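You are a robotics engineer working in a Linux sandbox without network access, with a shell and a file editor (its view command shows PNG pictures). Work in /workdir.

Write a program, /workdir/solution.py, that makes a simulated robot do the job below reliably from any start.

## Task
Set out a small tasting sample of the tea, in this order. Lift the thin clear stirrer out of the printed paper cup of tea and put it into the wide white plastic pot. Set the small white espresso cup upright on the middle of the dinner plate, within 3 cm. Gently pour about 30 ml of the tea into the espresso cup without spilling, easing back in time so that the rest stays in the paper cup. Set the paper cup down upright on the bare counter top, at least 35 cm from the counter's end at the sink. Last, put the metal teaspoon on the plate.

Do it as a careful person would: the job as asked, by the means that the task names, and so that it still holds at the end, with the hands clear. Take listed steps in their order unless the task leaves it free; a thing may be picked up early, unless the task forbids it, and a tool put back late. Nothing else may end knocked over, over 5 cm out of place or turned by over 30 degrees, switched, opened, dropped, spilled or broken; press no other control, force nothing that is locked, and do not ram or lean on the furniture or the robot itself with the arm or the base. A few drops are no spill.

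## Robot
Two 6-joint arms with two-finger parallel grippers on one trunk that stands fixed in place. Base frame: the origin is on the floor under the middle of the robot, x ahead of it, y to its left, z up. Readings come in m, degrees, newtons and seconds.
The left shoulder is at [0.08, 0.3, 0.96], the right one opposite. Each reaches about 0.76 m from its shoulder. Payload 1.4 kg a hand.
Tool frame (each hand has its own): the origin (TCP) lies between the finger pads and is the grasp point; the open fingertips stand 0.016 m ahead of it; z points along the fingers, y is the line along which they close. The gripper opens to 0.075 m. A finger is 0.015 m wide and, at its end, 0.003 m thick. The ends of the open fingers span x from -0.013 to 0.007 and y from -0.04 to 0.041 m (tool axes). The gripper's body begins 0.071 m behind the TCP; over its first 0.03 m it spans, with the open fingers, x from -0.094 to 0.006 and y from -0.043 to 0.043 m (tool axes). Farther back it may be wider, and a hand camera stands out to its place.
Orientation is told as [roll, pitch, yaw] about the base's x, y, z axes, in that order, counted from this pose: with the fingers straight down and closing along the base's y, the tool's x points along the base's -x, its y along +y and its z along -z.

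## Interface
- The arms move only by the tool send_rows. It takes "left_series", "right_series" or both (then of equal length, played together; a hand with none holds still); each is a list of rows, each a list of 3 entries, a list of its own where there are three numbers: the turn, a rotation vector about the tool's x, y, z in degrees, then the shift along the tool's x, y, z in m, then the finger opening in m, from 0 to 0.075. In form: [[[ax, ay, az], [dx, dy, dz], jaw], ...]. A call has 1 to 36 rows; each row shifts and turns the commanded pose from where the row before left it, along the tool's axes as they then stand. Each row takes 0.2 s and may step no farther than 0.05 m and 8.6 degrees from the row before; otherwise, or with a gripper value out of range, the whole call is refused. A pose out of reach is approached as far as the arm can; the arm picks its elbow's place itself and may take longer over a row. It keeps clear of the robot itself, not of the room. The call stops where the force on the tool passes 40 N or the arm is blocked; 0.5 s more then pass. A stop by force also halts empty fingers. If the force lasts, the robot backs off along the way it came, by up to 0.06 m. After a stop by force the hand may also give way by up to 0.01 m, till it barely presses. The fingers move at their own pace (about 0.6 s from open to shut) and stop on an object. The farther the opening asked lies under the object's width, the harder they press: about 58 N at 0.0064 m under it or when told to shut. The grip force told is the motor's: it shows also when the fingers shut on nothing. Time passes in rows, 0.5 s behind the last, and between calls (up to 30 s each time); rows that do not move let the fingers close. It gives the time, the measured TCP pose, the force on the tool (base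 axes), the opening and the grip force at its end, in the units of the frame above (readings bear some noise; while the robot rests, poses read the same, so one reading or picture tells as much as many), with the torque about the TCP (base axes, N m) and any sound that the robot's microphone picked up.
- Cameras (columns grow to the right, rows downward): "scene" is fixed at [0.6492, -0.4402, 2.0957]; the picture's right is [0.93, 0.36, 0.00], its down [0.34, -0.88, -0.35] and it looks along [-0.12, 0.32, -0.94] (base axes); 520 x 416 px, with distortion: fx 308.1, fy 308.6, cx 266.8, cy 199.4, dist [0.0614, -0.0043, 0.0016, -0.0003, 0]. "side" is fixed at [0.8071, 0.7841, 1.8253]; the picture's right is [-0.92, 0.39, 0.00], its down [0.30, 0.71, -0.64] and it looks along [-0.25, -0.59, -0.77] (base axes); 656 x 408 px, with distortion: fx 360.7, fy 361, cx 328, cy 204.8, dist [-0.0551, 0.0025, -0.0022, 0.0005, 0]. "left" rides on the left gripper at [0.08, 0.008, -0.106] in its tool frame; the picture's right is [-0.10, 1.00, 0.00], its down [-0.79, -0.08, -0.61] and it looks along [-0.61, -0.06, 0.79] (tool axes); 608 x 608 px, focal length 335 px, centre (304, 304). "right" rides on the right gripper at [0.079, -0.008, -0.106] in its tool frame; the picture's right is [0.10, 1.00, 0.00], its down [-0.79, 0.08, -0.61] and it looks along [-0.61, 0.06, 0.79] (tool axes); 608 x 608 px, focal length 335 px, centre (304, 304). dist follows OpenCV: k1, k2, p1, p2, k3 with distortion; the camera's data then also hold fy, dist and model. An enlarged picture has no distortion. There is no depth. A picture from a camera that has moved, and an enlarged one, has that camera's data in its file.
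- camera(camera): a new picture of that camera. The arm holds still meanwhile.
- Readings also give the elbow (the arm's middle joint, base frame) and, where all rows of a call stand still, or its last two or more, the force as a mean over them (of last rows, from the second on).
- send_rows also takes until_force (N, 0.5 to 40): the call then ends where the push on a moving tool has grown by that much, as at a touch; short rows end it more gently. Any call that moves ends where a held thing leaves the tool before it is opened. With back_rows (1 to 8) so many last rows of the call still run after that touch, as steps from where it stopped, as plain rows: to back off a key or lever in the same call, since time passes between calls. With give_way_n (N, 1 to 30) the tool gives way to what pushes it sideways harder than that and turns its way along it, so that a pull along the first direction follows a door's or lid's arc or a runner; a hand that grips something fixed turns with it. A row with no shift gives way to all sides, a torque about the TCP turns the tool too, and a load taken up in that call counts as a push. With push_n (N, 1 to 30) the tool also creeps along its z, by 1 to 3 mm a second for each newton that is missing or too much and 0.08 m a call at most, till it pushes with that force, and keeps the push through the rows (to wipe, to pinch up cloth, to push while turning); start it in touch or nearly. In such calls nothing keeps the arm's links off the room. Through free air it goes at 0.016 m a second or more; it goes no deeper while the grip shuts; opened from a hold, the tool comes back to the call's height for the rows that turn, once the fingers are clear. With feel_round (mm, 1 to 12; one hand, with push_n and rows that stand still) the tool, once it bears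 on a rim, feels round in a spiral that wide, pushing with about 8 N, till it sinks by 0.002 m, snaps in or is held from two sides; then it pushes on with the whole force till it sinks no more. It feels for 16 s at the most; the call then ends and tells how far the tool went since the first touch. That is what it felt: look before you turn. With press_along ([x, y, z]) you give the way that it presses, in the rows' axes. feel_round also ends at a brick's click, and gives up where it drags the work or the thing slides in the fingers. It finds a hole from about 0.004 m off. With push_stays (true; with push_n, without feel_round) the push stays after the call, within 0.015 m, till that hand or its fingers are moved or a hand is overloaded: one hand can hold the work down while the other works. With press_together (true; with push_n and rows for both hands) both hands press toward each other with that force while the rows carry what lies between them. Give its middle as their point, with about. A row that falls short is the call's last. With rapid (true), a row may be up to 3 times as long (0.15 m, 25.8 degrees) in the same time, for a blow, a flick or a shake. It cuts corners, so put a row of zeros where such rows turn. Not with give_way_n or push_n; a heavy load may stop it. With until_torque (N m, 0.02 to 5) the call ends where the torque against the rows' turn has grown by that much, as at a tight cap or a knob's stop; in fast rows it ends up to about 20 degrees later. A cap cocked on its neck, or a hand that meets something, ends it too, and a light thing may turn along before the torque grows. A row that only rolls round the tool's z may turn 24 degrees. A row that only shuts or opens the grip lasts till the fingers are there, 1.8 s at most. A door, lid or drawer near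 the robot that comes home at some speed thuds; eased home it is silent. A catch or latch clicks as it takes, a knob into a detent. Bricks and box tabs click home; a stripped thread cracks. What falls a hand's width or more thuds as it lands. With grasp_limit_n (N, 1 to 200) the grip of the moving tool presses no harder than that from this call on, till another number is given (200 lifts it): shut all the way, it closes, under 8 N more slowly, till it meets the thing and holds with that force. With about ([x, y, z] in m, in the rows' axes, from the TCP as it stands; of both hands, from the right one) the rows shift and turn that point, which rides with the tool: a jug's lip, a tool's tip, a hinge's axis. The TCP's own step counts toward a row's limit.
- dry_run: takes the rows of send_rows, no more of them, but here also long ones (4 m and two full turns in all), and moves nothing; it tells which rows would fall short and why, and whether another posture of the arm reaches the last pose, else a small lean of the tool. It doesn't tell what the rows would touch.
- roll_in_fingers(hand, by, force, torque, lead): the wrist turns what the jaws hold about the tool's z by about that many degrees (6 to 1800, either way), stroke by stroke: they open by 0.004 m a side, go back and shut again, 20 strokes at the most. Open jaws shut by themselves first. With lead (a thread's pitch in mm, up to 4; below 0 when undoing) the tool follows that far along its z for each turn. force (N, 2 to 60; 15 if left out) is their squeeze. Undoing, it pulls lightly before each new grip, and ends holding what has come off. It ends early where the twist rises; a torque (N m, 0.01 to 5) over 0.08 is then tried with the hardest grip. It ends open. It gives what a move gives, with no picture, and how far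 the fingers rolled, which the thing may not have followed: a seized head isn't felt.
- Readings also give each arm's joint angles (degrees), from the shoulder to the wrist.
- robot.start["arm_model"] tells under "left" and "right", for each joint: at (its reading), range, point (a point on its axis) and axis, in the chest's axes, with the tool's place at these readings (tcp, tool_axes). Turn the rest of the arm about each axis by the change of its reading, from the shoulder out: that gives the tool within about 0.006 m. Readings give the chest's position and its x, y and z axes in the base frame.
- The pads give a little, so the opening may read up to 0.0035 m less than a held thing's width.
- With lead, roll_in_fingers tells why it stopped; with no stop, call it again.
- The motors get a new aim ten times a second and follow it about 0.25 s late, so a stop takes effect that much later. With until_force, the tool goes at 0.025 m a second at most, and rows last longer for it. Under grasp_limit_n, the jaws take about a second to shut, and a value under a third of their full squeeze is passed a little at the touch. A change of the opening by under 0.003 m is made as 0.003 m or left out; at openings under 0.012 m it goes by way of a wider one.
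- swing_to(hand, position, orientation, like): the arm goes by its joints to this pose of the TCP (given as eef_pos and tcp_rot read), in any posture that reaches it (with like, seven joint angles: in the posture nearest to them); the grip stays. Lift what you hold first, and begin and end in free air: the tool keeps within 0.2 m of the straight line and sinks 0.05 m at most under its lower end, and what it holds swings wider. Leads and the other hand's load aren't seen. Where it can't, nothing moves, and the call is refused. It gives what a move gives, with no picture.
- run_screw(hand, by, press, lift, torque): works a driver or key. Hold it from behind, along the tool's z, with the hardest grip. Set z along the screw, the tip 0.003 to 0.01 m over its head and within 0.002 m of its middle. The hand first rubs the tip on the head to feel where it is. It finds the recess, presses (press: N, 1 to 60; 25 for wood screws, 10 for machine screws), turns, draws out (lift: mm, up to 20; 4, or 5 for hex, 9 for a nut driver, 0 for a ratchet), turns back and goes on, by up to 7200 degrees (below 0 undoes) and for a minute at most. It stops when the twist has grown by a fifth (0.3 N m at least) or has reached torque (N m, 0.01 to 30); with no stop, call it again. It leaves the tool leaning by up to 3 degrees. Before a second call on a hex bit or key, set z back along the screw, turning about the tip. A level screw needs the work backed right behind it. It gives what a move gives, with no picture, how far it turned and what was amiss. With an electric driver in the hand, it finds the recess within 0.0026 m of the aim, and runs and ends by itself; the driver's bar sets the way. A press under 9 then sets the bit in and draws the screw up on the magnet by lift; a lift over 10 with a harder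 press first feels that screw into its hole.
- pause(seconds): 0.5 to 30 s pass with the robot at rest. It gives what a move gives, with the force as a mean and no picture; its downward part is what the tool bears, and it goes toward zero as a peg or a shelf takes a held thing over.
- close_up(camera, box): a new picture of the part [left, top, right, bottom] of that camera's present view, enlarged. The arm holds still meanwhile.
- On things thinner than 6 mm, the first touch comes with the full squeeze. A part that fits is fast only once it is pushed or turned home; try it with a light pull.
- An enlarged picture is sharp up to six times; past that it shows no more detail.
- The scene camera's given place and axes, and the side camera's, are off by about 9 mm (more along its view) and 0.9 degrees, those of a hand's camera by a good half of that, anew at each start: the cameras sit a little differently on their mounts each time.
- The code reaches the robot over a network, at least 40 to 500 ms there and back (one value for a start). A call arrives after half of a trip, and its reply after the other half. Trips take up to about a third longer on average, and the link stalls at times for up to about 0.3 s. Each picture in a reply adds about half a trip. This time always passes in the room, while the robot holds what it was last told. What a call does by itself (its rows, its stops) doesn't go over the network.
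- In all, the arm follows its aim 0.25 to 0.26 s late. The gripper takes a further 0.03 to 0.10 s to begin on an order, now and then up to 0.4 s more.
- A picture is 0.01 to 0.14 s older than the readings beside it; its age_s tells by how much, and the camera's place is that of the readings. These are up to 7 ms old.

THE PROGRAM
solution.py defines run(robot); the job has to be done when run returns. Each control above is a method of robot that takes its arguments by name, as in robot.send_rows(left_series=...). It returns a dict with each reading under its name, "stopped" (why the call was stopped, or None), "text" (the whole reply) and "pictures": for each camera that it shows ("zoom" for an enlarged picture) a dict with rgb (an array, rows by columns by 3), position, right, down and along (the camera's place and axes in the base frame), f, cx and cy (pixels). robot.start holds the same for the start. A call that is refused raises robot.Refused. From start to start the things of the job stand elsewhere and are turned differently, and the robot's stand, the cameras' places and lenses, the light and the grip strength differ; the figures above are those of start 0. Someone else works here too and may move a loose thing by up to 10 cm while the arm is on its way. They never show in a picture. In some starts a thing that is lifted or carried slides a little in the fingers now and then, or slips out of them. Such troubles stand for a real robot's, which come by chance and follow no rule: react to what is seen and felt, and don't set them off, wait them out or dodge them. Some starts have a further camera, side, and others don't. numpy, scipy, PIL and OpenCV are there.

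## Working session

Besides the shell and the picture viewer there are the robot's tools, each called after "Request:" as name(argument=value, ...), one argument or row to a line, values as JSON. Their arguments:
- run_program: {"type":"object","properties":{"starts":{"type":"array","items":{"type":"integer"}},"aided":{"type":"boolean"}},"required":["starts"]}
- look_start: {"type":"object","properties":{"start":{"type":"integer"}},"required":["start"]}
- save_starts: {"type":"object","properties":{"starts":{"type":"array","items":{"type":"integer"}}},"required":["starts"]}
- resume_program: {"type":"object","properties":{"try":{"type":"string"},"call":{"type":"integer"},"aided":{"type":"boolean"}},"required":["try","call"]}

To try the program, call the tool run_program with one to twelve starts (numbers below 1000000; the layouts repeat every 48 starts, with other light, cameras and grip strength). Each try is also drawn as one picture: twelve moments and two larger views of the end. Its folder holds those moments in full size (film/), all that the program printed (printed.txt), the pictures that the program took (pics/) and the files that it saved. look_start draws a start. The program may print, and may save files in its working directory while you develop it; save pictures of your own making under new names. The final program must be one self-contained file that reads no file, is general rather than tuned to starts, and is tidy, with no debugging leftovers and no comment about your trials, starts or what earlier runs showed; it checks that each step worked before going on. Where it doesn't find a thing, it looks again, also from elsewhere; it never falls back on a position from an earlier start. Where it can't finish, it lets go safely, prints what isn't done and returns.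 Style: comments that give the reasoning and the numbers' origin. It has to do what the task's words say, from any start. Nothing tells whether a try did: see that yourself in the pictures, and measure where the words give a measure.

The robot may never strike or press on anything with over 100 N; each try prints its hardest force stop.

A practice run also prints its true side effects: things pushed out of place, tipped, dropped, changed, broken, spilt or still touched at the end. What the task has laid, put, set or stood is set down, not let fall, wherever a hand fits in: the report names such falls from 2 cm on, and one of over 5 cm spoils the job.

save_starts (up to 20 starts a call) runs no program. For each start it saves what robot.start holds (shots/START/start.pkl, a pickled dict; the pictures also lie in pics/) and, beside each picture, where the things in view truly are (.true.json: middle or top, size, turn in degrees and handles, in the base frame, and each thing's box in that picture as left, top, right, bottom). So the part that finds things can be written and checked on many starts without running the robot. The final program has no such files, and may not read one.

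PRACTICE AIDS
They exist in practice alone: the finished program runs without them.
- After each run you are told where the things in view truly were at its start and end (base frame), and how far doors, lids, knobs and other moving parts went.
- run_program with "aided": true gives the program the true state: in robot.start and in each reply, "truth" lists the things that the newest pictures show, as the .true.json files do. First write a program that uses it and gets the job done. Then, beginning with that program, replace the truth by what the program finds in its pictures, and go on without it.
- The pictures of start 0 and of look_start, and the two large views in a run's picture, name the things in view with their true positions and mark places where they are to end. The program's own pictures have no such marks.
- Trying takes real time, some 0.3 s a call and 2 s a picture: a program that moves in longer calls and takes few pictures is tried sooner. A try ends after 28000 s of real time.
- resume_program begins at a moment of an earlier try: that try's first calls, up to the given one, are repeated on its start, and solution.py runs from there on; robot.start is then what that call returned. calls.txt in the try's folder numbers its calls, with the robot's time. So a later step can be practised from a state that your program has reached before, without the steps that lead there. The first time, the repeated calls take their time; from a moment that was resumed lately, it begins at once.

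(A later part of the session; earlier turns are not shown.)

Request:
run_program(
  starts=[121,122,123,126,127,129],
  aided=true,
)

```text
start 121: the program ran to its end; ended at 378 s after 227 calls; force stops 0; side effects: none; picture: runs/026_start121/film.png
truly, at the start (base frame, m): drink stirrer middle [0.559, -0.405, 0.907], turned -92.0 degrees; deli pot middle [0.688, -0.475, 0.881], turned -27.0 degrees; espresso cup middle [0.49, -0.241, 0.878], turned -21.0 degrees; dinner plate middle [0.731, -0.155, 0.862], turned 157.0 degrees; paper cup middle [0.55, -0.398, 0.894], turned -90.0 degrees; cooled counter top top [0.71, 0.65, 0.85], turned -90.0 degrees; teaspoon middle [0.433, -0.423, 0.857], turned -20.0 degrees; ham pack middle [0.43, 0.25, 0.855], turned -90.0 degrees; mince portion middle [0.66, 0.37, 0.889], turned 56.0 degrees; cooled counter defrost button middle [0.322, -0.441, 0.678], slid to -0.0 (shut 0.0, open 0.004); cooled counter standby button middle [0.322, -0.441, 0.663], slid to -0.0 (shut 0.0, open 0.004); mince portion middle [0.66, 0.47, 0.889], turned 67.0 degrees; prep board middle [0.71, 0.47, 0.859], turned -88.0 degrees; mince portion middle [0.66, 0.57, 0.889], turned -174.0 degrees; mince portion middle [0.76, 0.47, 0.889], turned -101.0 degrees; deep steel pan middle [0.592, -0.818, 0.94], turned -1.0 degrees
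truly, at the end (base frame, m): drink stirrer middle [0.69, -0.461, 0.891], turned -15.0 degrees; deli pot middle [0.688, -0.475, 0.881], turned -27.0 degrees; espresso cup middle [0.745, -0.157, 0.883], turned -8.0 degrees; dinner plate middle [0.731, -0.155, 0.862], turned 157.0 degrees; paper cup middle [0.557, -0.02, 0.894], turned -47.0 degrees; cooled counter top top [0.71, 0.65, 0.85], turned -90.0 degrees; teaspoon middle [0.699, -0.1, 0.873], turned 35.0 degrees
truly, parts that move: cooled counter defrost button slides from 0 (shut) to 4 (open) mm: -0 at the start, -0 to -0 on the way, -0 at the end; cooled counter standby button slides from 0 (shut) to 4 (open) mm: -0 at the start, -0 to -0 on the way, -0 at the end; burger press ram slides from 0 (shut) to 97 (open) mm: -0 at the start, -0 to -0 on the way, -0 at the end; burger press lever turns from 0 (shut) to 92 (open) degrees: -0 at the start, -0 to -0 on the way, -0 at the end
While trying to set the espresso cup on the plate: the espresso cup has slipped out of the fingers.
While trying to pour the sample: dropped on purpose.
All done; the sample reads 34 ml.

start 122: the program ran to its end; ended at 277 s after 239 calls; force stops 0; side effects: cup tipped; picture: runs/026_start122/film.png
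truly, at the start (base frame, m): drink stirrer middle [0.559, -0.505, 0.907], turned -92.0 degrees; deli pot middle [0.685, -0.589, 0.881], turned -156.0 degrees; espresso cup middle [0.474, -0.31, 0.878], turned 100.0 degrees; dinner plate middle [0.649, -0.318, 0.862], turned -89.0 degrees; paper cup middle [0.55, -0.498, 0.894], turned -90.0 degrees; cooled counter top top [0.71, 0.55, 0.85], turned -90.0 degrees; teaspoon middle [0.452, -0.477, 0.857], turned 99.0 degrees; ham pack middle [0.43, 0.15, 0.855], turned -90.0 degrees; cooled counter defrost button middle [0.322, -0.541, 0.678], slid to -0.0 (shut 0.0, open 0.004); mince portion middle [0.66, 0.27, 0.889], turned 56.0 degrees; cooled counter standby button middle [0.322, -0.541, 0.663], slid to -0.0 (shut 0.0, open 0.004); mince portion middle [0.66, 0.37, 0.889], turned 67.0 degrees; mince portion middle [0.66, 0.47, 0.889], turned -174.0 degrees; prep board middle [0.71, 0.37, 0.859], turned -88.0 degrees; mince portion middle [0.76, 0.37, 0.889], turned -101.0 degrees; mince portion middle [0.76, 0.47, 0.889], turned 175.0 degrees
truly, at the end (base frame, m): drink stirrer middle [0.692, -0.578, 0.89], turned -25.0 degrees; deli pot middle [0.685, -0.589, 0.881], turned -156.0 degrees; espresso cup middle [0.495, -0.287, 0.874], turned 83.0 degrees; dinner plate middle [0.649, -0.318, 0.862], turned -89.0 degrees; paper cup middle [0.55, -0.498, 0.894], turned -90.0 degrees; cooled counter top top [0.71, 0.55, 0.85], turned -90.0 degrees; teaspoon middle [0.452, -0.477, 0.857], turned 99.0 degrees
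truly, parts that move: cooled counter defrost button slides from 0 (shut) to 4 (open) mm: -0 at the start, -0 to -0 on the way, -0 at the end; cooled counter standby button slides from 0 (shut) to 4 (open) mm: -0 at the start, -0 to -0 on the way, -0 at the end; burger press ram slides from 0 (shut) to 97 (open) mm: -0 at the start, -0 to -0 on the way, -0 at the end; portion scale tare button slides from 0 (shut) to 2 (open) mm: -0 at the start, -0 to -0 on the way, -0 at the end
While trying to set the espresso cup on the plate: dropped on purpose.
While trying to set the espresso cup on the plate: the espresso cup is nowhere to be seen.
While trying to set the espresso cup on the plate: the espresso cup is no longer where it was.
While trying to set the espresso cup on the plate: the espresso cup is no longer where it was.
While trying to set the espresso cup on the plate: the espresso cup is no longer where it was.
While trying to set the espresso cup on the plate: the espresso cup is no longer where it was.
While trying to set the espresso cup on the plate: the espresso cup is no longer where it was.
While trying to set the espresso cup on the plate: the espresso cup is no longer where it was.
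Giving up: eight attempts to set the espresso cup on the plate have failed.
Not done: set the espresso cup on the plate.
Not done: pour the sample.
Not done: set the paper cup down.
Not done: put the teaspoon on the plate.

start 123: the program ran to its end; ended at 358 s after 232 calls; force stops 0; side effects: none; picture: runs/026_start123/film.png
truly, at the start (base frame, m): deli pot middle [0.7, -0.628, 0.881], turned -42.0 degrees; espresso cup middle [0.344, -0.296, 0.878], turned -128.0 degrees; dinner plate middle [0.7, -0.237, 0.862], turned 66.0 degrees; paper cup middle [0.55, -0.498, 0.894], turned -90.0 degrees; cooled counter top top [0.71, 0.55, 0.85], turned -90.0 degrees; teaspoon middle [0.425, -0.547, 0.857], turned 144.0 degrees; ham pack middle [0.43, 0.15, 0.855], turned -90.0 degrees; mince portion middle [0.66, 0.27, 0.889], turned 56.0 degrees; mince portion middle [0.66, 0.37, 0.889], turned 67.0 degrees; mince portion middle [0.66, 0.47, 0.889], turned -174.0 degrees; prep board middle [0.71, 0.37, 0.859], turned -88.0 degrees; mince portion middle [0.76, 0.37, 0.889], turned -101.0 degrees; mince portion middle [0.76, 0.47, 0.889], turned 175.0 degrees
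truly, at the end (base frame, m): deli pot middle [0.7, -0.628, 0.881], turned -42.0 degrees; espresso cup middle [0.692, -0.243, 0.883], turned -162.0 degrees; dinner plate middle [0.7, -0.237, 0.862], turned 66.0 degrees; paper cup middle [0.532, -0.09, 0.894], turned -44.0 degrees; cooled counter top top [0.71, 0.55, 0.85], turned -90.0 degrees; teaspoon middle [0.673, -0.179, 0.873], turned -154.0 degrees
truly, parts that move: burger press ram slides from 0 (shut) to 97 (open) mm: -0 at the start, -0 to -0 on the way, -0 at the end; burger press lever turns from 0 (shut) to 92 (open) degrees: -0 at the start, -0 to -0 on the way, -0 at the end
While trying to set the espresso cup on the plate: dropped on purpose.
All done; the sample reads 28 ml.

start 126: the program ran to its end; ended at 321 s after 203 calls; force stops 0; side effects: none; picture: runs/026_start126/film.png
truly, at the start (base frame, m): drink stirrer middle [0.559, -0.405, 0.907], turned -92.0 degrees; deli pot middle [0.724, -0.419, 0.881], turned -1.0 degrees; espresso cup middle [0.335, -0.205, 0.878], turned 171.0 degrees; dinner plate middle [0.575, -0.165, 0.862], turned 70.0 degrees; paper cup middle [0.55, -0.398, 0.894], turned -90.0 degrees; cooled counter top top [0.71, 0.65, 0.85], turned -90.0 degrees; teaspoon middle [0.41, -0.5, 0.857], turned 136.0 degrees; ham pack middle [0.43, 0.25, 0.855], turned -90.0 degrees; mince portion middle [0.66, 0.37, 0.889], turned 56.0 degrees; cooled counter defrost button middle [0.322, -0.441, 0.678], slid to -0.0 (shut 0.0, open 0.004); mince portion middle [0.66, 0.47, 0.889], turned 67.0 degrees; cooled counter standby button middle [0.322, -0.441, 0.663], slid to -0.0 (shut 0.0, open 0.004); prep board middle [0.71, 0.47,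 0.859], turned -88.0 degrees; mince portion middle [0.66, 0.57, 0.889], turned -174.0 degrees; mince portion middle [0.76, 0.47, 0.889], turned -101.0 degrees
truly, at the end (base frame, m): drink stirrer middle [0.719, -0.433, 0.891], turned 150.0 degrees; deli pot middle [0.724, -0.419, 0.881], turned -1.0 degrees; espresso cup middle [0.567, -0.164, 0.883], turned -180.0 degrees; dinner plate middle [0.575, -0.165, 0.862], turned 70.0 degrees; paper cup middle [0.548, 0.047, 0.894], turned -32.0 degrees; cooled counter top top [0.71, 0.65, 0.85], turned -90.0 degrees; teaspoon middle [0.586, -0.227, 0.869], turned 170.0 degrees
truly, parts that move: cooled counter defrost button slides from 0 (shut) to 4 (open) mm: -0 at the start, -0 to -0 on the way, -0 at the end; cooled counter standby button slides from 0 (shut) to 4 (open) mm: -0 at the start, -0 to -0 on the way, -0 at the end; burger press ram slides from 0 (shut) to 97 (open) mm: -0 at the start, -0 to -0 on the way, -0 at the end; burger press lever turns from 0 (shut) to 92 (open) degrees: -0 at the start, -0 to -0 on the way, -0 at the end
While trying to pour the sample: dropped on purpose.
All done; the sample reads 31 ml.

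start 127: the program ran to its end; ended at 316 s after 204 calls; force stops 0; side effects: none; picture: runs/026_start127/film.png
truly, at the start (base frame, m): deli pot middle [0.68, -0.481, 0.881], turned -98.0 degrees; espresso cup middle [0.349, -0.267, 0.878], turned -104.0 degrees; dinner plate middle [0.658, -0.109, 0.862], turned 76.0 degrees; paper cup middle [0.55, -0.398, 0.894], turned -90.0 degrees; cooled counter top top [0.71, 0.65, 0.85], turned -90.0 degrees; teaspoon middle [0.407, -0.473, 0.857], turned -118.0 degrees; ham pack middle [0.43, 0.25, 0.855], turned -90.0 degrees; mince portion middle [0.66, 0.37, 0.889], turned 56.0 degrees; cooled counter defrost button middle [0.322, -0.441, 0.678], slid to -0.0 (shut 0.0, open 0.004); cooled counter standby button middle [0.322, -0.441, 0.663], slid to -0.0 (shut 0.0, open 0.004); mince portion middle [0.66, 0.47, 0.889], turned 67.0 degrees; prep board middle [0.71, 0.47, 0.859], turned -88.0 degrees; mince portion middle [0.66, 0.57, 0.889], turned -174.0 degrees; mince portion middle [0.76, 0.47, 0.889], turned -101.0 degrees; deep steel pan middle [0.592, -0.818, 0.94], turned -1.0 degrees
truly, at the end (base frame, m): drink stirrer middle [0.684, -0.494, 0.893], turned -106.0 degrees; deli pot middle [0.68, -0.481, 0.881], turned -98.0 degrees; espresso cup middle [0.656, -0.118, 0.883], turned -144.0 degrees; dinner plate middle [0.658, -0.109, 0.862], turned 76.0 degrees; paper cup middle [0.472, 0.055, 0.894], turned -14.0 degrees; cooled counter top top [0.71, 0.65, 0.85], turned -90.0 degrees; teaspoon middle [0.643, -0.055, 0.868], turned 32.0 degrees
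truly, parts that move: cooled counter defrost button slides from 0 (shut) to 4 (open) mm: -0 at the start, -0 to -0 on the way, -0 at the end; cooled counter standby button slides from 0 (shut) to 4 (open) mm: -0 at the start, -0 to -0 on the way, -0 at the end; burger press ram slides from 0 (shut) to 97 (open) mm: -0 at the start, -0 to -0 on the way, -0 at the end; burger press lever turns from 0 (shut) to 92 (open) degrees: -0 at the start, -0 to -0 on the way, -0 at the end
While trying to pour the sample: dropped on purpose.
All done; the sample reads 34 ml.

start 129: the program ran to its end; ended at 326 s after 196 calls; force stops 0; side effects: none; picture: runs/026_start129/film.png
truly, at the start (base frame, m): deli pot middle [0.655, -0.438, 0.881], turned 7.0 degrees; espresso cup middle [0.357, -0.23, 0.878], turned -27.0 degrees; dinner plate middle [0.708, -0.198, 0.862], turned 66.0 degrees; paper cup middle [0.55, -0.448, 0.894], turned -90.0 degrees; cooled counter top top [0.71, 0.6, 0.85], turned -90.0 degrees; teaspoon middle [0.363, -0.55, 0.857], turned -76.0 degrees; ham pack middle [0.43, 0.2, 0.855], turned -90.0 degrees; mince portion middle [0.66, 0.32, 0.889], turned 56.0 degrees; cooled counter defrost button middle [0.322, -0.491, 0.678], slid to -0.0 (shut 0.0, open 0.004); cooled counter standby button middle [0.322, -0.491, 0.663], slid to -0.0 (shut 0.0, open 0.004); mince portion middle [0.66, 0.42, 0.889], turned 67.0 degrees; prep board middle [0.71, 0.42, 0.859], turned -88.0 degrees; mince portion middle [0.66, 0.52, 0.889], turned -174.0 degrees; mince portion middle [0.76, 0.42, 0.889], turned -101.0 degrees; mince portion middle [0.76, 0.52, 0.889], turned 175.0 degrees
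truly, at the end (base frame, m): drink stirrer middle [0.657, -0.45, 0.891], turned -178.0 degrees; deli pot middle [0.655, -0.437, 0.881], turned 7.0 degrees; espresso cup middle [0.721, -0.203, 0.883], turned -16.0 degrees; dinner plate middle [0.708, -0.198, 0.862], turned 66.0 degrees; paper cup middle [0.537, -0.045, 0.894], turned -49.0 degrees; cooled counter top top [0.71, 0.6, 0.85], turned -90.0 degrees; teaspoon middle [0.705, -0.26, 0.873], turned -15.0 degrees
truly, parts that move: cooled counter defrost button slides from 0 (shut) to 4 (open) mm: -0 at the start, -0 to -0 on the way, -0 at the end; cooled counter standby button slides from 0 (shut) to 4 (open) mm: -0 at the start, -0 to -0 on the way, -0 at the end; burger press ram slides from 0 (shut) to 97 (open) mm: -0 at the start, -0 to -0 on the way, -0 at the end; burger press lever turns from 0 (shut) to 92 (open) degrees: -0 at the start, -0 to -0 on the way, -0 at the end
While trying to pour the sample: dropped on purpose.
All done; the sample reads 32 ml.
```

```bash
cd /workdir && ls && wc -l src/* && cat build.py && ls runs | tail -20
```

```text
build.py
bundle.py
c1.txt
ctx.py
dry.py
dryA.txt
dryB.txt
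ed.py
em.py
em2.py
ex.py
f5.py
fake.py
fl.py
fl2.py
fmt.py
lg.py
lipos.py
m.py
mk5.py
old_vision.py
pics
pl.py
rec.pkl
replay.py
rp
runs
shots
solution.py
spoons.pkl
src
src_bak_021
src_bak_022
src_v11
start0
t.py
t2.py
tools.py
ts.py
vessels.pkl
   292 src/a_vision.py
   286 src/b_things.py
   389 src/c_arm.py
   211 src/d_survey.py
   297 src/e_plan.py
   444 src/f_job.py
    42 src/p2.py
    96 src/p3.py
    48 src/p4.py
    32 src/p5.py
    36 src/p6.py
    60 src/probe_base.py
     1 src/truthtab.py
    13 src/y_drop.py
     9 src/y_stop.py
    78 src/z_debug.py
  2334 total
import glob,sys
final=len(sys.argv)>1 and sys.argv[1]=='final'
s=''.join(open(f).read() for f in sorted(glob.glob('src/[a-g]_*.py')))
if final: s=''.join(l for l in s.splitlines(True) if '# DEBUG' not in l)
else: s+=open('src/z_debug.py').read()
open('solution.py','w').write(s); print(len(s.splitlines()),'lines')
023_start118
023_start119
024_start100
024_start101
024_start103
024_start105
024_start108
024_start118
025_start100
025_start105
025_start108
025_start115
025_start118
025_start119
026_start121
026_start122
026_start123
026_start126
026_start127
026_start129
```

```bash
cd /workdir && cat src/a_vision.py src/b_things.py
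```

```text
import copy
from collections import namedtuple
from contextlib import suppress

import cv2
import numpy as np
from scipy.spatial.transform import Rotation

# ---------------------------------------------------------------------------- geometry
# Lengths are in metres, angles in degrees. A pose is a 4 x 4 matrix; most functions
# also take stacks of them, so that thousands of candidates are weighed at once.

UP = np.array([0.0, 0.0, 1.0])
COUNTER = 0.85                              # height of the counter top over the floor
FINGERS_DOWN = np.diag([-1.0, 1.0, -1.0])   # the tool's axes at roll = pitch = yaw = 0


class Trouble(Exception):
    """A step went wrong in a way that a fresh look and another attempt may mend."""


def unit(v):
    return v / np.linalg.norm(v, axis=-1, keepdims=True)


def turn(rotvec):
    """Rotation matrices from rotation vectors in radians."""
    rotvec = np.asarray(rotvec, float)
    return Rotation.from_rotvec(rotvec.reshape(-1, 3)).as_matrix().reshape(rotvec.shape + (3,))


def rotvec_of(matrix):
    return Rotation.from_matrix(matrix.reshape(-1, 3, 3)).as_rotvec().reshape(matrix.shape[:-1])


def about(axis, degrees):
    """Rotation matrices about the x (0), y (1) or z (2) axis."""
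    return turn(np.radians(degrees)[..., None] * np.eye(3)[axis])


def heading(degrees):
    a = np.radians(degrees)
    return np.stack([np.cos(a), np.sin(a), 0 * a], -1)


def bearing(v):
    return np.degrees(np.arctan2(v[..., 1], v[..., 0]))


def wrap(degrees):
    return (degrees + 180) % 360 - 180


def rigid(rotation=np.eye(3), place=np.zeros(3)):
    place = np.asarray(place, float)
    pose = np.zeros(np.broadcast_shapes(rotation.shape[:-2], place.shape[:-1]) + (4, 4))
    pose[..., :3, :3], pose[..., :3, 3], pose[..., 3, 3] = rotation, place, 1
    return pose


def shifted(pose, by):
    return rigid(pose[..., :3, :3], pose[..., :3, 3] + by)


def carry(pose, points):
    """Points (n x 3) of a pose's own frame in the frame that the pose is told in."""
    return points @ np.swapaxes(pose[..., :3, :3], -1, -2) + pose[..., None, :3, 3]


def pointing(azimuth, pitch):
    """Tool axes with the fingers `pitch` under the horizontal and closing level."""
    return about(2, azimuth) @ about(1, np.asarray(pitch) - 90.0) @ FINGERS_DOWN


def tilt_of(pose):
    return np.degrees(np.arccos(np.clip(pose[..., 2, 2], -1, 1)))


def turn_between(a, b):
    return np.degrees(np.linalg.norm(rotvec_of(a[:3, :3].T @ b[:3, :3])))


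def combinations(*choices):
    """Every combination of the choices, as one flat array for each."""
    return [g.ravel() for g in np.meshgrid(*[np.asarray(c, float) for c in choices], indexing="ij")]


# ---------------------------------------------------------------------------- pictures

class View:
    """A picture with its camera. `clear` is zero where the picture is not to be used."""

    def __init__(self, picture):
        self.rgb = picture["rgb"]
        self.size = np.array(self.rgb.shape[1::-1])
        self.eye = np.asarray(picture["position"], float)
        self.axes = np.array([picture["right"], picture["down"], picture["along"]], float)
        self.focal = np.array([picture["f"], picture.get("fy", picture["f"])], float)
        self.centre = np.array([picture["cx"], picture["cy"]], float) - 0.5   # to pixel indices
        self.dist = picture.get("dist")
        lab = cv2.cvtColor(self.rgb.astype(np.float32) / 255, cv2.COLOR_RGB2Lab)
        self.lab = cv2.GaussianBlur(lab, (0, 0), 0.8)
        self.clear = np.ones(self.rgb.shape[:2], np.float32)

    def moved(self, pose):
        """The same picture with its camera told in another frame."""
        other = copy.copy(self)
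        other.eye = pose[:3, :3] @ self.eye + pose[:3, 3]
        other.axes = self.axes @ pose[:3, :3].T
        return other

    def project(self, points):
        c = (points - self.eye) @ self.axes.T
        xy = np.clip(c[..., :2] / np.maximum(c[..., 2:], 1e-4), -3, 3)
        if self.dist is not None:
            k1, k2, p1, p2, k3 = self.dist
            x, y = xy[..., 0], xy[..., 1]
            r2 = np.minimum(x * x + y * y, 2)
            k = 1 + r2 * (k1 + r2 * (k2 + r2 * k3))
            xy = np.stack([x * k + 2 * p1 * x * y + p2 * (r2 + 2 * x * x),
                           y * k + 2 * p2 * x * y + p1 * (r2 + 2 * y * y)], -1)
        return xy * self.focal + self.centre

    def on_level(self, px, height):
        """Where the rays through these pixels of an undistorted picture meet a level plane."""
        rays = np.insert((px - self.centre) / self.focal, 2, 1, axis=-1) @ self.axes
        return self.eye + rays * (height - self.eye[2]) / rays[..., 2:]

    def box(self, middle, zoom):
        """The part of the picture around a pixel that is to be enlarged so many times."""
        half = self.size / zoom / 2
        middle = np.clip(middle, half, self.size - half)
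        return np.r_[middle - half, middle + half].round().astype(int).tolist()

    def without(self, *hulls, rim=3):
        """The same picture with the convex hull of each point set, plus `rim` pixels, masked."""
        other = copy.copy(self)
        other.clear = self.clear.copy()
        for points in hulls:
            points = points[(points - self.eye) @ self.axes[2] > 0.01]
            if len(points) > 2:
                hull = cv2.convexHull(self.project(points).round().astype(np.int32))
                cv2.fillConvexPoly(other.clear, hull, 0)
                cv2.polylines(other.clear, [hull], True, 0, 2 * rim + 1)
        return other


def sample(image, px):
    """Bilinear values of the image at pixel places (... x n x 2); zero outside it."""
    rows = px.reshape(-1, px.shape[-2], 2).astype(np.float32)
    step = 30000   # cv2.remap takes under 32768 rows
    out = [cv2.remap(image, rows[k:k + step], None, cv2.INTER_LINEAR) for k in range(0, len(rows), step)]
    return np.concatenate(out).reshape(px.shape[:-1] + image.shape[2:])


# An outline is a pair of arrays: points, and the direction of the edge at each of them.

def join(outlines):
    return tuple(np.concatenate(part) for part in zip(*outlines))


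def placed(outline, pose):
    return carry(pose, outline[0]), outline[1] @ np.swapaxes(pose[..., :3, :3], -1, -2)


def circle(radius, height, count):
    radial = heading((np.arange(count) + 0.5) * 360 / count)
    return radius * radial + height * UP, np.cross(UP, radial)


def polyline(corners, counts):
    parts = []
    for a, b, n in zip(corners[:-1], corners[1:], counts):
        share = (np.arange(n)[:, None] + 0.5) / n
        parts.append((a + share * (b - a), unit(b - a) + 0 * share))
    return join(parts)


def band(line, half_width, eye):
    """The two edges of a thin rod along the outline `line`, as seen from `eye`."""
    points, along = line
    side = half_width * unit(np.cross(along, eye - points))
    return np.concatenate([points + side, points - side], -2), np.concatenate([along, along], -2)


def pixel_normals(view, outline):
    px = view.project(outline[0])
    along = unit(view.project(outline[0] + 1e-4 * outline[1]) - px + 1e-12)
    return px, along[..., ::-1] * [1, -1]


def doubled(v):
    """Directions as doubled angles, so that light-on-dark and dark-on-light edges agree."""
    return np.stack([v[..., 0] ** 2 - v[..., 1] ** 2, 2 * v[..., 0] * v[..., 1]], -1)


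def edge_field(view, blur):
    """The edges' doubled directions. Their length saturates at about one Lab unit a pixel,
    so a faint true edge counts like a loud one."""
    lab = cv2.GaussianBlur(view.lab, (0, 0), blur)
    slope = np.stack([cv2.Sobel(lab, -1, dx, 1 - dx, scale=blur / 8) for dx in (1, 0)], -1)
    return doubled(slope).sum(2) * (view.clear / ((slope ** 2).sum((2, 3)) + 1.0))[..., None]


def agreement(view, field, outline):
    """How well each point of the outline lies on an edge that runs its way (-1 to 1)."""
    px, normal = pixel_normals(view, outline)
    return (sample(field, px) * doubled(normal)).sum(-1)


def edge_match(view, field, outline, shifts):
    """The mean agreement of the outline when moved by each of the (small) shifts."""
    across = doubled(pixel_normals(view, outline)[1])
    scores = [(sample(field, view.project(outline[0] + part[:, None])) * across).sum(-1).mean(-1)
              for part in np.array_split(shifts, len(shifts) // 4000 + 1)]
    return np.concatenate(scores)


def nearest_edges(view, px, normal, reach):
    """Offset and weight of the likeliest edge within `reach` pixels across each outline point."""
    grid = px[:, None] + np.arange(-reach - 2, reach + 3.0)[:, None] * normal[:, None]
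    side = 1.5 * normal[:, None, ::-1] * [1, -1]
    lab = sum(sample(view.lab, grid + k * side) for k in (-1, 0, 1)) / 3
    clear = np.minimum(sample(view.clear, grid + side), sample(view.clear, grid - side)) > 0.99
    step = np.linalg.norm(lab[:, 2:] - lab[:, :-2], axis=-1) / 2 * (clear[:, 2:] & clear[:, :-2])
    before, here, after = step[:, :-2], step[:, 1:-1], step[:, 2:]
    offsets = np.arange(-reach, reach + 1.0)
    worth = (here > before) * (here >= after) * (before > 0) * (after > 0) * here ** 2 / (here ** 2 + 1)
    best = np.argmax(worth * np.exp(-(offsets / reach) ** 2), axis=1)
    i = np.arange(len(px)), best
    fine = 0.5 * (before[i] - after[i]) / np.minimum(before[i] - 2 * here[i] + after[i], -1e-6)
    seen = clear[:, reach + 2]
    return offsets[best] + np.clip(fine, -0.5, 0.5), worth[i] * seen, seen


Fit = namedtuple("Fit", "x found seen doubt")


def fit(view, outline_at, start, spread, reaches=(6, 4, 3, 2, 2)):
    """Finds the x, expected within about `spread` of zero, that lays outline_at(x) on the edges.

    Also tells how well each point found its edge (0 to 1), which points were in sight, and
    the covariance that is left, in units of the spread.
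    """
    x, spread = np.array(start, float), np.asarray(spread, float)
    for reach in reaches:
        px, normal = pixel_normals(view, outline_at(x))
        offset, weight, seen = nearest_edges(view, px, normal, reach)
        slope = np.stack([((view.project(outline_at(x + d)[0]) - px) * normal).sum(1)
                          for d in 0.01 * np.diag(spread)], 1) / 0.01
        z = np.zeros(len(x))
        for _ in range(6):
            # Neighbouring points share their errors, so each counts as a quarter of a one-pixel reading.
            w = 0.25 * weight / (1 + ((offset - slope @ z) / (0.35 * reach)) ** 2) ** 2
            doubt = np.linalg.inv((slope.T * w) @ slope + np.eye(len(x)))
            z = doubt @ ((slope.T * w) @ offset - x / spread)
        x = x + z * spread
    return Fit(x, weight * (np.abs(offset - slope @ z) < 1.5), seen, doubt)


def rough_fit(view, outline_at, spread):
    """A start for `fit`, sought over 3.5 times the spread.

    Only a few blends of the unknowns shift the outline by much. A lattice over those is tried,
    as coarse and blurred as need be, and then ever finer ones around its best points.
    """
    spread = np.asarray(spread, float)
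    px, normal = pixel_normals(view, outline_at(0 * spread))
    motions = np.stack([view.project(outline_at(d)[0]) - px for d in 0.01 * np.diag(spread)]) / 0.01
    _, sizes, blends = np.linalg.svd((motions * normal).sum(-1).T / np.sqrt(len(px)), full_matrices=False)
    few = slice(None, None, len(px) // 200 + 1)
    px, across, motions = px[few], doubled(normal[few]), np.tensordot(blends, motions[:, few], 1)
    step = 1.3   # pixels
    while np.prod(2 * (3.5 * sizes // step) + 1) > 50000:
        step *= 1.15
    best, counts = np.zeros((1, len(sizes))), 3.5 * sizes // step
    while step > 0.9:
        lattice = np.stack(combinations(*[np.arange(-n, n + 1) * step / size for n, size in zip(counts, sizes)]), 1)
        tries, field = (best[:, None] + lattice).reshape(-1, len(sizes)), edge_field(view, 0.7 * step)
        match = np.concatenate([np.tensordot(sample(field, px + np.tensordot(part, motions, 1)), across, 2)
                                for part in np.array_split(tries, len(tries) // 4000 + 1)]) / len(px)
        best = tries[np.argsort(0.003 * (tries ** 2).sum(1) - match)[:40]]
        step /= 2
        counts = (2 * sizes > step).astype(int)
    return best[0] @ blends * spread


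def box_of_shifts(view, across, step, depth=0.0, depth_step=1.0):
    """Shifts on a grid in the camera's axes."""
    side = np.arange(-round(across / step), round(across / step) + 1) * step
    deep = np.arange(-round(depth / depth_step), round(depth / depth_step) + 1) * depth_step
    return np.stack(combinations(side, side, deep), 1) @ view.axes


# ---------------------------------------------------------------------------- the things
# Shapes were measured in enlarged pictures and agree with the things' overall sizes to 1 mm.
# A thing's own frame has its origin under its middle, z up; `pose` is where it is believed to be.

FINGERTIP = np.array([0.007, 0.0, 0.016])   # the corner that is lowest when the fingers slant down
NEARBY = np.stack(combinations(*[np.arange(-15, 16) * 0.001] * 2, [0]), 1)   # the shifts that a close look tries


class Thing:
    name = ""
    radius = 0.0      # of the circle that it fills on the counter
    turns = (0.0,)    # the turns about z that a search has to try
    hull = None       # points whose convex hull encloses it
    likely, sure = 0.52, 0.6   # the likeness that will do, and that ends a search; look-alikes reach 0.45

    opening, parting = 0.075, 0.075   # between the fingers on the way in, and on the way out
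    shut, squeeze = 0.0, 20           # the opening asked and the newtons allowed in the grip
    widths = (-1, 1)                  # what such a grip can read
    approach = (0.0, 0.0)             # how far back and up from the grasp the last straight move begins
    glide = 0.0                       # how far back it hovers before it is set down, which saves reach

    def __init__(self, pose=None, vessel=None):
        self.pose = pose
        self.vessel = vessel           # what it stands in, if anything
        self.seen = pose is not None   # whether the last look found it,
        self.view = None               # and in which close-up

    @property
    def place(self):
        return self.pose[:3, 3]

    def outline(self, eye):
        """Its edges in its own frame, as seen from `eye` in that frame."""
        raise NotImplementedError

    def edges(self, eye, pose=None):
        """Its edges in the room, as seen from `eye`."""
        pose = self.pose if pose is None else pose
        return placed(self.outline(pose[:3, :3].T @ (eye - pose[:3, 3])), pose)

    def sign(self):
        """Outlines that show from every side and all have to be there, for searching the counter."""
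        return [self.outline(UP)]

    def examine(self, view, guess):
        """Its likeness near the guess in a close-up, which is the share of its edges found, and its pose there."""
        match = edge_match(view, edge_field(view, 1.0), self.edges(view.eye, guess), NEARBY)
        near = shifted(guess, NEARBY[match.argmax()])
        points, along = self.edges(view.eye, near)
        x, found, *_ = fit(view, lambda x: (points + [*x, 0], along), [0, 0], [0.005, 0.005], (3, 2, 2))
        return found.mean(), shifted(near, [*x, 0])

    def grasps(self):
        """Tool poses that can take it, its pose in the tool's frame after each, and a cost for each."""
        raise NotImplementedError

    def landings(self, grip):
        """The grips to reckon with when it is set down from this one, and a cost for each."""
        return grip[None], 0.0

    def posts(self):
        """Upright cylinders (x, y, radius, top) that enclose it where it stands."""
        return [(x, y, 0.006, z) for x, y, z in carry(self.pose, self.hull)]


class Vessel(Thing):
    """A round vessel; `profile` lists (outer radius, height) from its foot to its rim."""
    profile = None
    wall = 0.0        # the rim's thickness
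    inset = 0.0       # how far within the profile its hollow lies,
    floor = 0.003     # and how high that begins
    give = 0.0        # the share by which each newton of grip narrows it

    def __init__(self):
        super().__init__()
        self.radius, self.height = self.profile[-1]
        self.hull = np.vstack([circle(self.inside(z) + self.inset, z, 16)[0] for z in np.linspace(0, self.height, 9)])

    def inside(self, height):
        return np.interp(height, self.profile[:, 1], self.profile[:, 0]) - self.inset

    def holds(self, level, tilt=0.0):
        """Millilitres under a level surface that meets the wall's low side at this height."""
        z, step = np.linspace(self.floor, level, 400, retstep=True)
        r = self.inside(z)
        # Each slice is wet beyond a chord, whose distance from the axis shrinks toward the floor.
        chord = np.clip((self.inside(level) - (level - z) / np.tan(np.radians(tilt) + 1e-9)) / r, -1, 1)
        return 1e6 * step * (r * r * (np.arccos(chord) - chord * np.sqrt(1 - chord ** 2))).sum()

    def tilt_that_leaves(self, millilitres):
        tilts = np.arange(85.0, 0, -1)
        return np.interp(millilitres, [self.holds(self.height, t) for t in tilts], tilts)

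    def outline(self, eye):
        steps = np.diff(self.profile, axis=0)
        normals = np.vstack([[0, -1], unit(np.c_[steps[:, 1], -steps[:, 0]]), [0, 1]])
        parts = []
        for k, (r, z) in enumerate(self.profile):
            points, along = circle(r, z, int(r / 0.0005))   # a point every 3 mm
            out = np.cross(along, UP)
            below, above = (((n[0] * out + n[1] * UP) * (eye - points)).sum(1) > 0 for n in normals[k:k + 2])
            if k == len(steps):
                # On the near side the rim shows against the inside, so its inner edge is the clear one.
                points = points - self.wall * out * (below & above)[:, None]
                shows = below | above
            else:
                shows = below != above
                parts += self.flanks(eye, k, normals[k + 1])
            parts.append((points[shows], along[shows]))
        return join(parts)

    def flanks(self, eye, k, normal):
        """The two lines along which the view grazes the wall between rings k and k + 1."""
        (r0, z0), (r1, z1) = self.profile[k:k + 2]
        cos = (normal[0] * r0 - normal[1] * (eye[2] - z0)) / (normal[0] * np.hypot(*eye[:2]) + 1e-9)
        if abs(cos) >= 1:
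            return []
        lines = [np.array([r0 * out + z0 * UP, r1 * out + z1 * UP])
                 for out in heading(bearing(eye) + np.array([1, -1]) * np.degrees(np.arccos(cos)))]
        return [polyline(ends, [int(np.linalg.norm(np.cross(ends[1] - ends[0], unit(eye))) / 0.003) + 1])
                for ends in lines]

    def sign(self):
        return [circle(self.radius, self.height, 72)]

    def shows(self, points, eye):
        """Which points in or over it an eye above sees clear of the rim."""
        over_rim = points[..., 2] - self.place[2] - self.height
        at_rim = points - (eye - points) * (over_rim / (eye - points)[..., 2])[..., None]
        out = np.linalg.norm((at_rim - self.place)[..., :2], axis=-1) - self.radius
        return (out < -self.wall - 0.0015) | ((out > 0.0015) & (over_rim > 0))

    def landings(self, grip):
        """Once it has swung between the pads, it may have to land on an edge of its foot.
        From 12 degrees it drops flat by 5 mm; it would topple at 30."""
        lean = np.arange(-12, 13, 3.0)
        edge = self.profile[0, 0] * np.abs(np.sin(np.radians(lean)))
        return rigid(about(1, lean) @ grip[:3, :3], grip[:3, 3] - edge[:, None] * grip[:3, 2]), (lean / 5) ** 2

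    def posts(self):
        return [(*self.place[:2], self.radius, self.place[2] + self.height)]


class Pot(Vessel):
    name, profile, wall, inset = "plastic pot", np.array([(0.036, 0), (0.0452, 0.0615)]), 0.0025, 0.0025


class PaperCup(Vessel):
    name, profile, wall, inset = "paper cup", np.array([(0.0234, 0), (0.0348, 0.0884)]), 0.0008, 0.0022
    give = 0.0097
    # It is 64.5 mm wide at the pads and yields 1.6 N a millimetre, so 56 mm asks for about 11 N.
    shut, widths, approach = 0.056, (0.05, 0.068), (0.065, 0.01)

    def grasps(self):
        """From the side, with the fingers flat enough to leave the front of the rim free to pour.
        The flatter grasp is higher up, for the camera under the hand. Its x then points ahead."""
        azimuth, pitch = combinations(np.arange(0, 360, 7.5), [25, 30])
        own = rigid(pointing(0.0, pitch), [-0.006, 0, 0] + np.interp(pitch, [25, 30], [0.057, 0.052])[:, None] * UP)
        return rigid(about(2, azimuth), self.place) @ own, np.linalg.inv(own), 0.3 * (pitch < 30)


class EspressoCup(Vessel):
    """Its handle, 7 mm thick, lies along its own x and reaches 51 mm from the axis."""
    name, wall, inset = "espresso cup", 0.0034, 0.0039
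    profile = np.array([(0.0176, 0), (0.0278, 0.0204), (0.0308, 0.0556)])
    handle = polyline(np.array([[0.033, 0, 0.0455], [0.042, 0, 0.0465], [0.0475, 0, 0.039],
                                [0.0455, 0, 0.027], [0.037, 0, 0.02]]), [6, 5, 4, 3])
    widths, approach, glide = (0.052, 0.064), (0.045, 0.035), 0.015

    def grasps(self):
        """Round its body, with the handle between the fingers or well ahead of their tips."""
        azimuth, pitch = combinations(np.r_[-48:49:6, 156:205:6], [28, 32, 37, 43, 50])
        height = np.interp(pitch, [28, 37], [0.048, 0.04])
        own = rigid(pointing(azimuth, pitch), height[:, None] * UP - 0.004 * heading(azimuth))
        near_finger = np.where(azimuth < 90, azimuth / 48, (azimuth - 180) / 24)
        return self.pose @ own, np.linalg.inv(own), 0.3 * near_finger ** 4 + 0.1 * ((pitch - 38) / 10) ** 2

    def posts(self):
        return super().posts() + [(*(self.place + out * self.pose[:3, 0])[:2], 0.005, self.place[2] + 0.05)
                                  for out in (0.036, 0.046)]


class Plate(Thing):
    name, radius, height = "dinner plate", 0.12, 0.024
    floor = 0.005   # height of its flat middle
    hull = circle(radius, 0.02, 24)[0]

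    def outline(self, eye):
        """Its edge and both sides of the blue line."""
        return join([circle(0.1197, 0.0201, 120), circle(0.1113, 0.0195, 70), circle(0.1073, 0.0191, 70)])

    def surface(self, points, radius=0.0):
        """How high it stands within `radius` of these points: flat out to 72 mm, then a raised border."""
        out = np.linalg.norm((points - self.place)[..., :2], axis=-1)
        out = np.clip(self.radius, out - radius, out + radius)
        return COUNTER + np.interp(out, [0.072, 0.088, 0.12, 0.125], [self.floor, 0.017, 0.023, 0])

    def posts(self):
        return []


class Flat(Thing):
    """A thin thing that lies along its own x."""
    radius = 0.02
    opening, parting, approach, glide = 0.034, 0.022, (0.01, 0.04), 0.01
    pinches = {}                   # the places along it where it may be taken, each with a cost
    skews = (-30, -15, 0, 15, 30)   # by how much the fingers may come askew

    def grasps(self):
        """From either end, with the fingertips down on the counter. Fingers that come askew turn it
        into line as they shut, so its grip is the same as without."""
        end, along, askew, pitch = combinations([0, 180], list(self.pinches), self.skews, [40, 45, 52, 60, 70, 80])
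        pinch, axes = along[:, None] * [1, 0, 0], pointing(end, pitch)
        own = rigid(axes, -axes @ FINGERTIP - 0.003 * heading(end))
        return (self.pose @ rigid(about(2, askew), pinch) @ own, np.linalg.inv(shifted(own, pinch)),
                0.1 * ((pitch - 60) / 20) ** 2 + 0.6 * (askew / 30) ** 2 + [self.pinches[x] for x in along])


class Spoon(Flat):
    """140 mm long with its bowl toward its own x; the handle arches up to the neck."""
    name, turns, widths = "teaspoon", np.arange(0, 360, 6.0), (0.001, 0.012)
    side = np.array([[-0.07, 0.002, 0.003], [-0.066, 0.0045, 0.003], [-0.045, 0.0045, 0.002],
                     [-0.02, 0.0037, 0.007], [0.0, 0.003, 0.011], [0.022, 0.0023, 0.013]])
    bowl = heading(np.arange(-160, 161, 20.0)) @ [[0.0225, 0, -0.002], [0, 0.0145, 0], [0, 0, 0]] + [0.0475, 0, 0.0095]
    hull = np.vstack([side, side * [1, -1, 1], bowl[::2], [[0.0475, 0, 0.0]]])
    pinches = {-0.004: 0.0, -0.02: 0.3}   # near its balance
    likely, sure = 0.38, 0.5              # it mirrors the counter, so stretches of its edge fade

    def sign(self):
        return [join([polyline(self.side * [1, y, 1], [1, 10, 12, 10, 10]) for y in (1, -1)]),
                polyline(self.bowl, [3] * 16)]

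    def outline(self, eye):
        return join(self.sign())

    def examine(self, view, guess):
        """Straight edges abound, so handle and bowl are judged apart and both have to agree.
        On the plate's border it lies rolled."""
        parts, field, tries = self.sign(), edge_field(view, 1.0), []
        rolls = [0, -16, 16, -32, 32] if guess[2, 3] > COUNTER else [0]
        for angle, roll in zip(*combinations(np.arange(-8, 9, 2), rolls)):
            turned = guess @ rigid(about(2, angle) @ about(0, roll))
            match = np.prod([np.maximum(edge_match(view, field, placed(part, turned), NEARBY), 0) for part in parts], 0)
            tries.append((np.sqrt(match.max()), shifted(turned, NEARBY[match.argmax()])))
        likeness, near = max(tries, key=lambda t: t[0])

        def pose_at(x):
            return rigid(about(2, x[2]) @ near[:3, :3], near[:3, 3] + [x[0], x[1], 0])

        pose = pose_at(fit(view, lambda x: placed(join(parts), pose_at(x)), np.zeros(3), [0.003, 0.003, 2], (3, 2, 2)).x)
        return likeness, rigid(about(2, bearing(pose[:3, 0])), pose[:3, 3])


class Stirrer(Thing):
    """A strip 115 x 6 x 2 mm. Its origin is its foot, its z runs along it, its y lies level."""
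    name, length = "stirrer", 0.115
    hull = np.linspace(0, length, 13)[:, None] * UP
    opening, parting, squeeze, approach = 0.07, 0.025, 15, (0.05, 0.03)
    from_feet = np.eye(4)[None]   # its pose as told from each end that may be its foot

    def grasps(self):
        """By its top, over the cup's mouth, about the way that it leans. Fingers that come askew
        meet over its foot and sweep its top along the rim, so that the foot does not shove the cup."""
        askew, pitch = combinations(np.arange(-45, 46, 7.5), [20, 28, 35, 45])
        azimuth, slant = bearing(self.pose[:3, 2]) + askew, tilt_of(self.pose)
        sweep = self.length * np.sin(np.radians(slant)) * np.sin(np.radians(askew))
        excess = sweep - np.clip(sweep, -0.022, 0.022)   # the open fingers have to pass it with 13 mm to spare
        held = rigid(about(2, azimuth) @ about(1, slant), self.place - excess[:, None] * heading(azimuth + 90))
        pinch = held[:, :3, 3] + (self.length - 0.003) * held[:, :3, 2] - 0.004 * heading(azimuth)
        tools = rigid(pointing(azimuth, pitch), pinch)
        return tools, np.linalg.inv(tools) @ held, 0.8 * (askew / 45) ** 2 + 0.2 * ((pitch - 35) / 15) ** 2


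class FallenStirrer(Flat):
    """The stirrer as it lies on the counter, if it has slipped out of the fingers."""
    name, squeeze = Stirrer.name, Stirrer.squeeze
    hull = (Stirrer.hull - Stirrer.length / 2 * UP) @ about(1, -90) + 0.001 * UP
    from_feet = rigid(about(1, -90) @ about(2, [0, 180]), Stirrer.length / 2 * UP)
    pinches = {-0.048: 0.0, -0.03: 0.3, 0.03: 0.3, 0.048: 0.0}
    skews, opening = np.arange(-45, 46, 15), 0.04   # it may lie crosswise where the hand can only point outward
    likely = 0.2   # it is faint, and if it stands on its side, only one of its edges fits

    def outline(self, eye):
        return join([polyline(self.hull[[0, -1]] + [0, y, 0], [40]) for y in (0.003, -0.003)])
```

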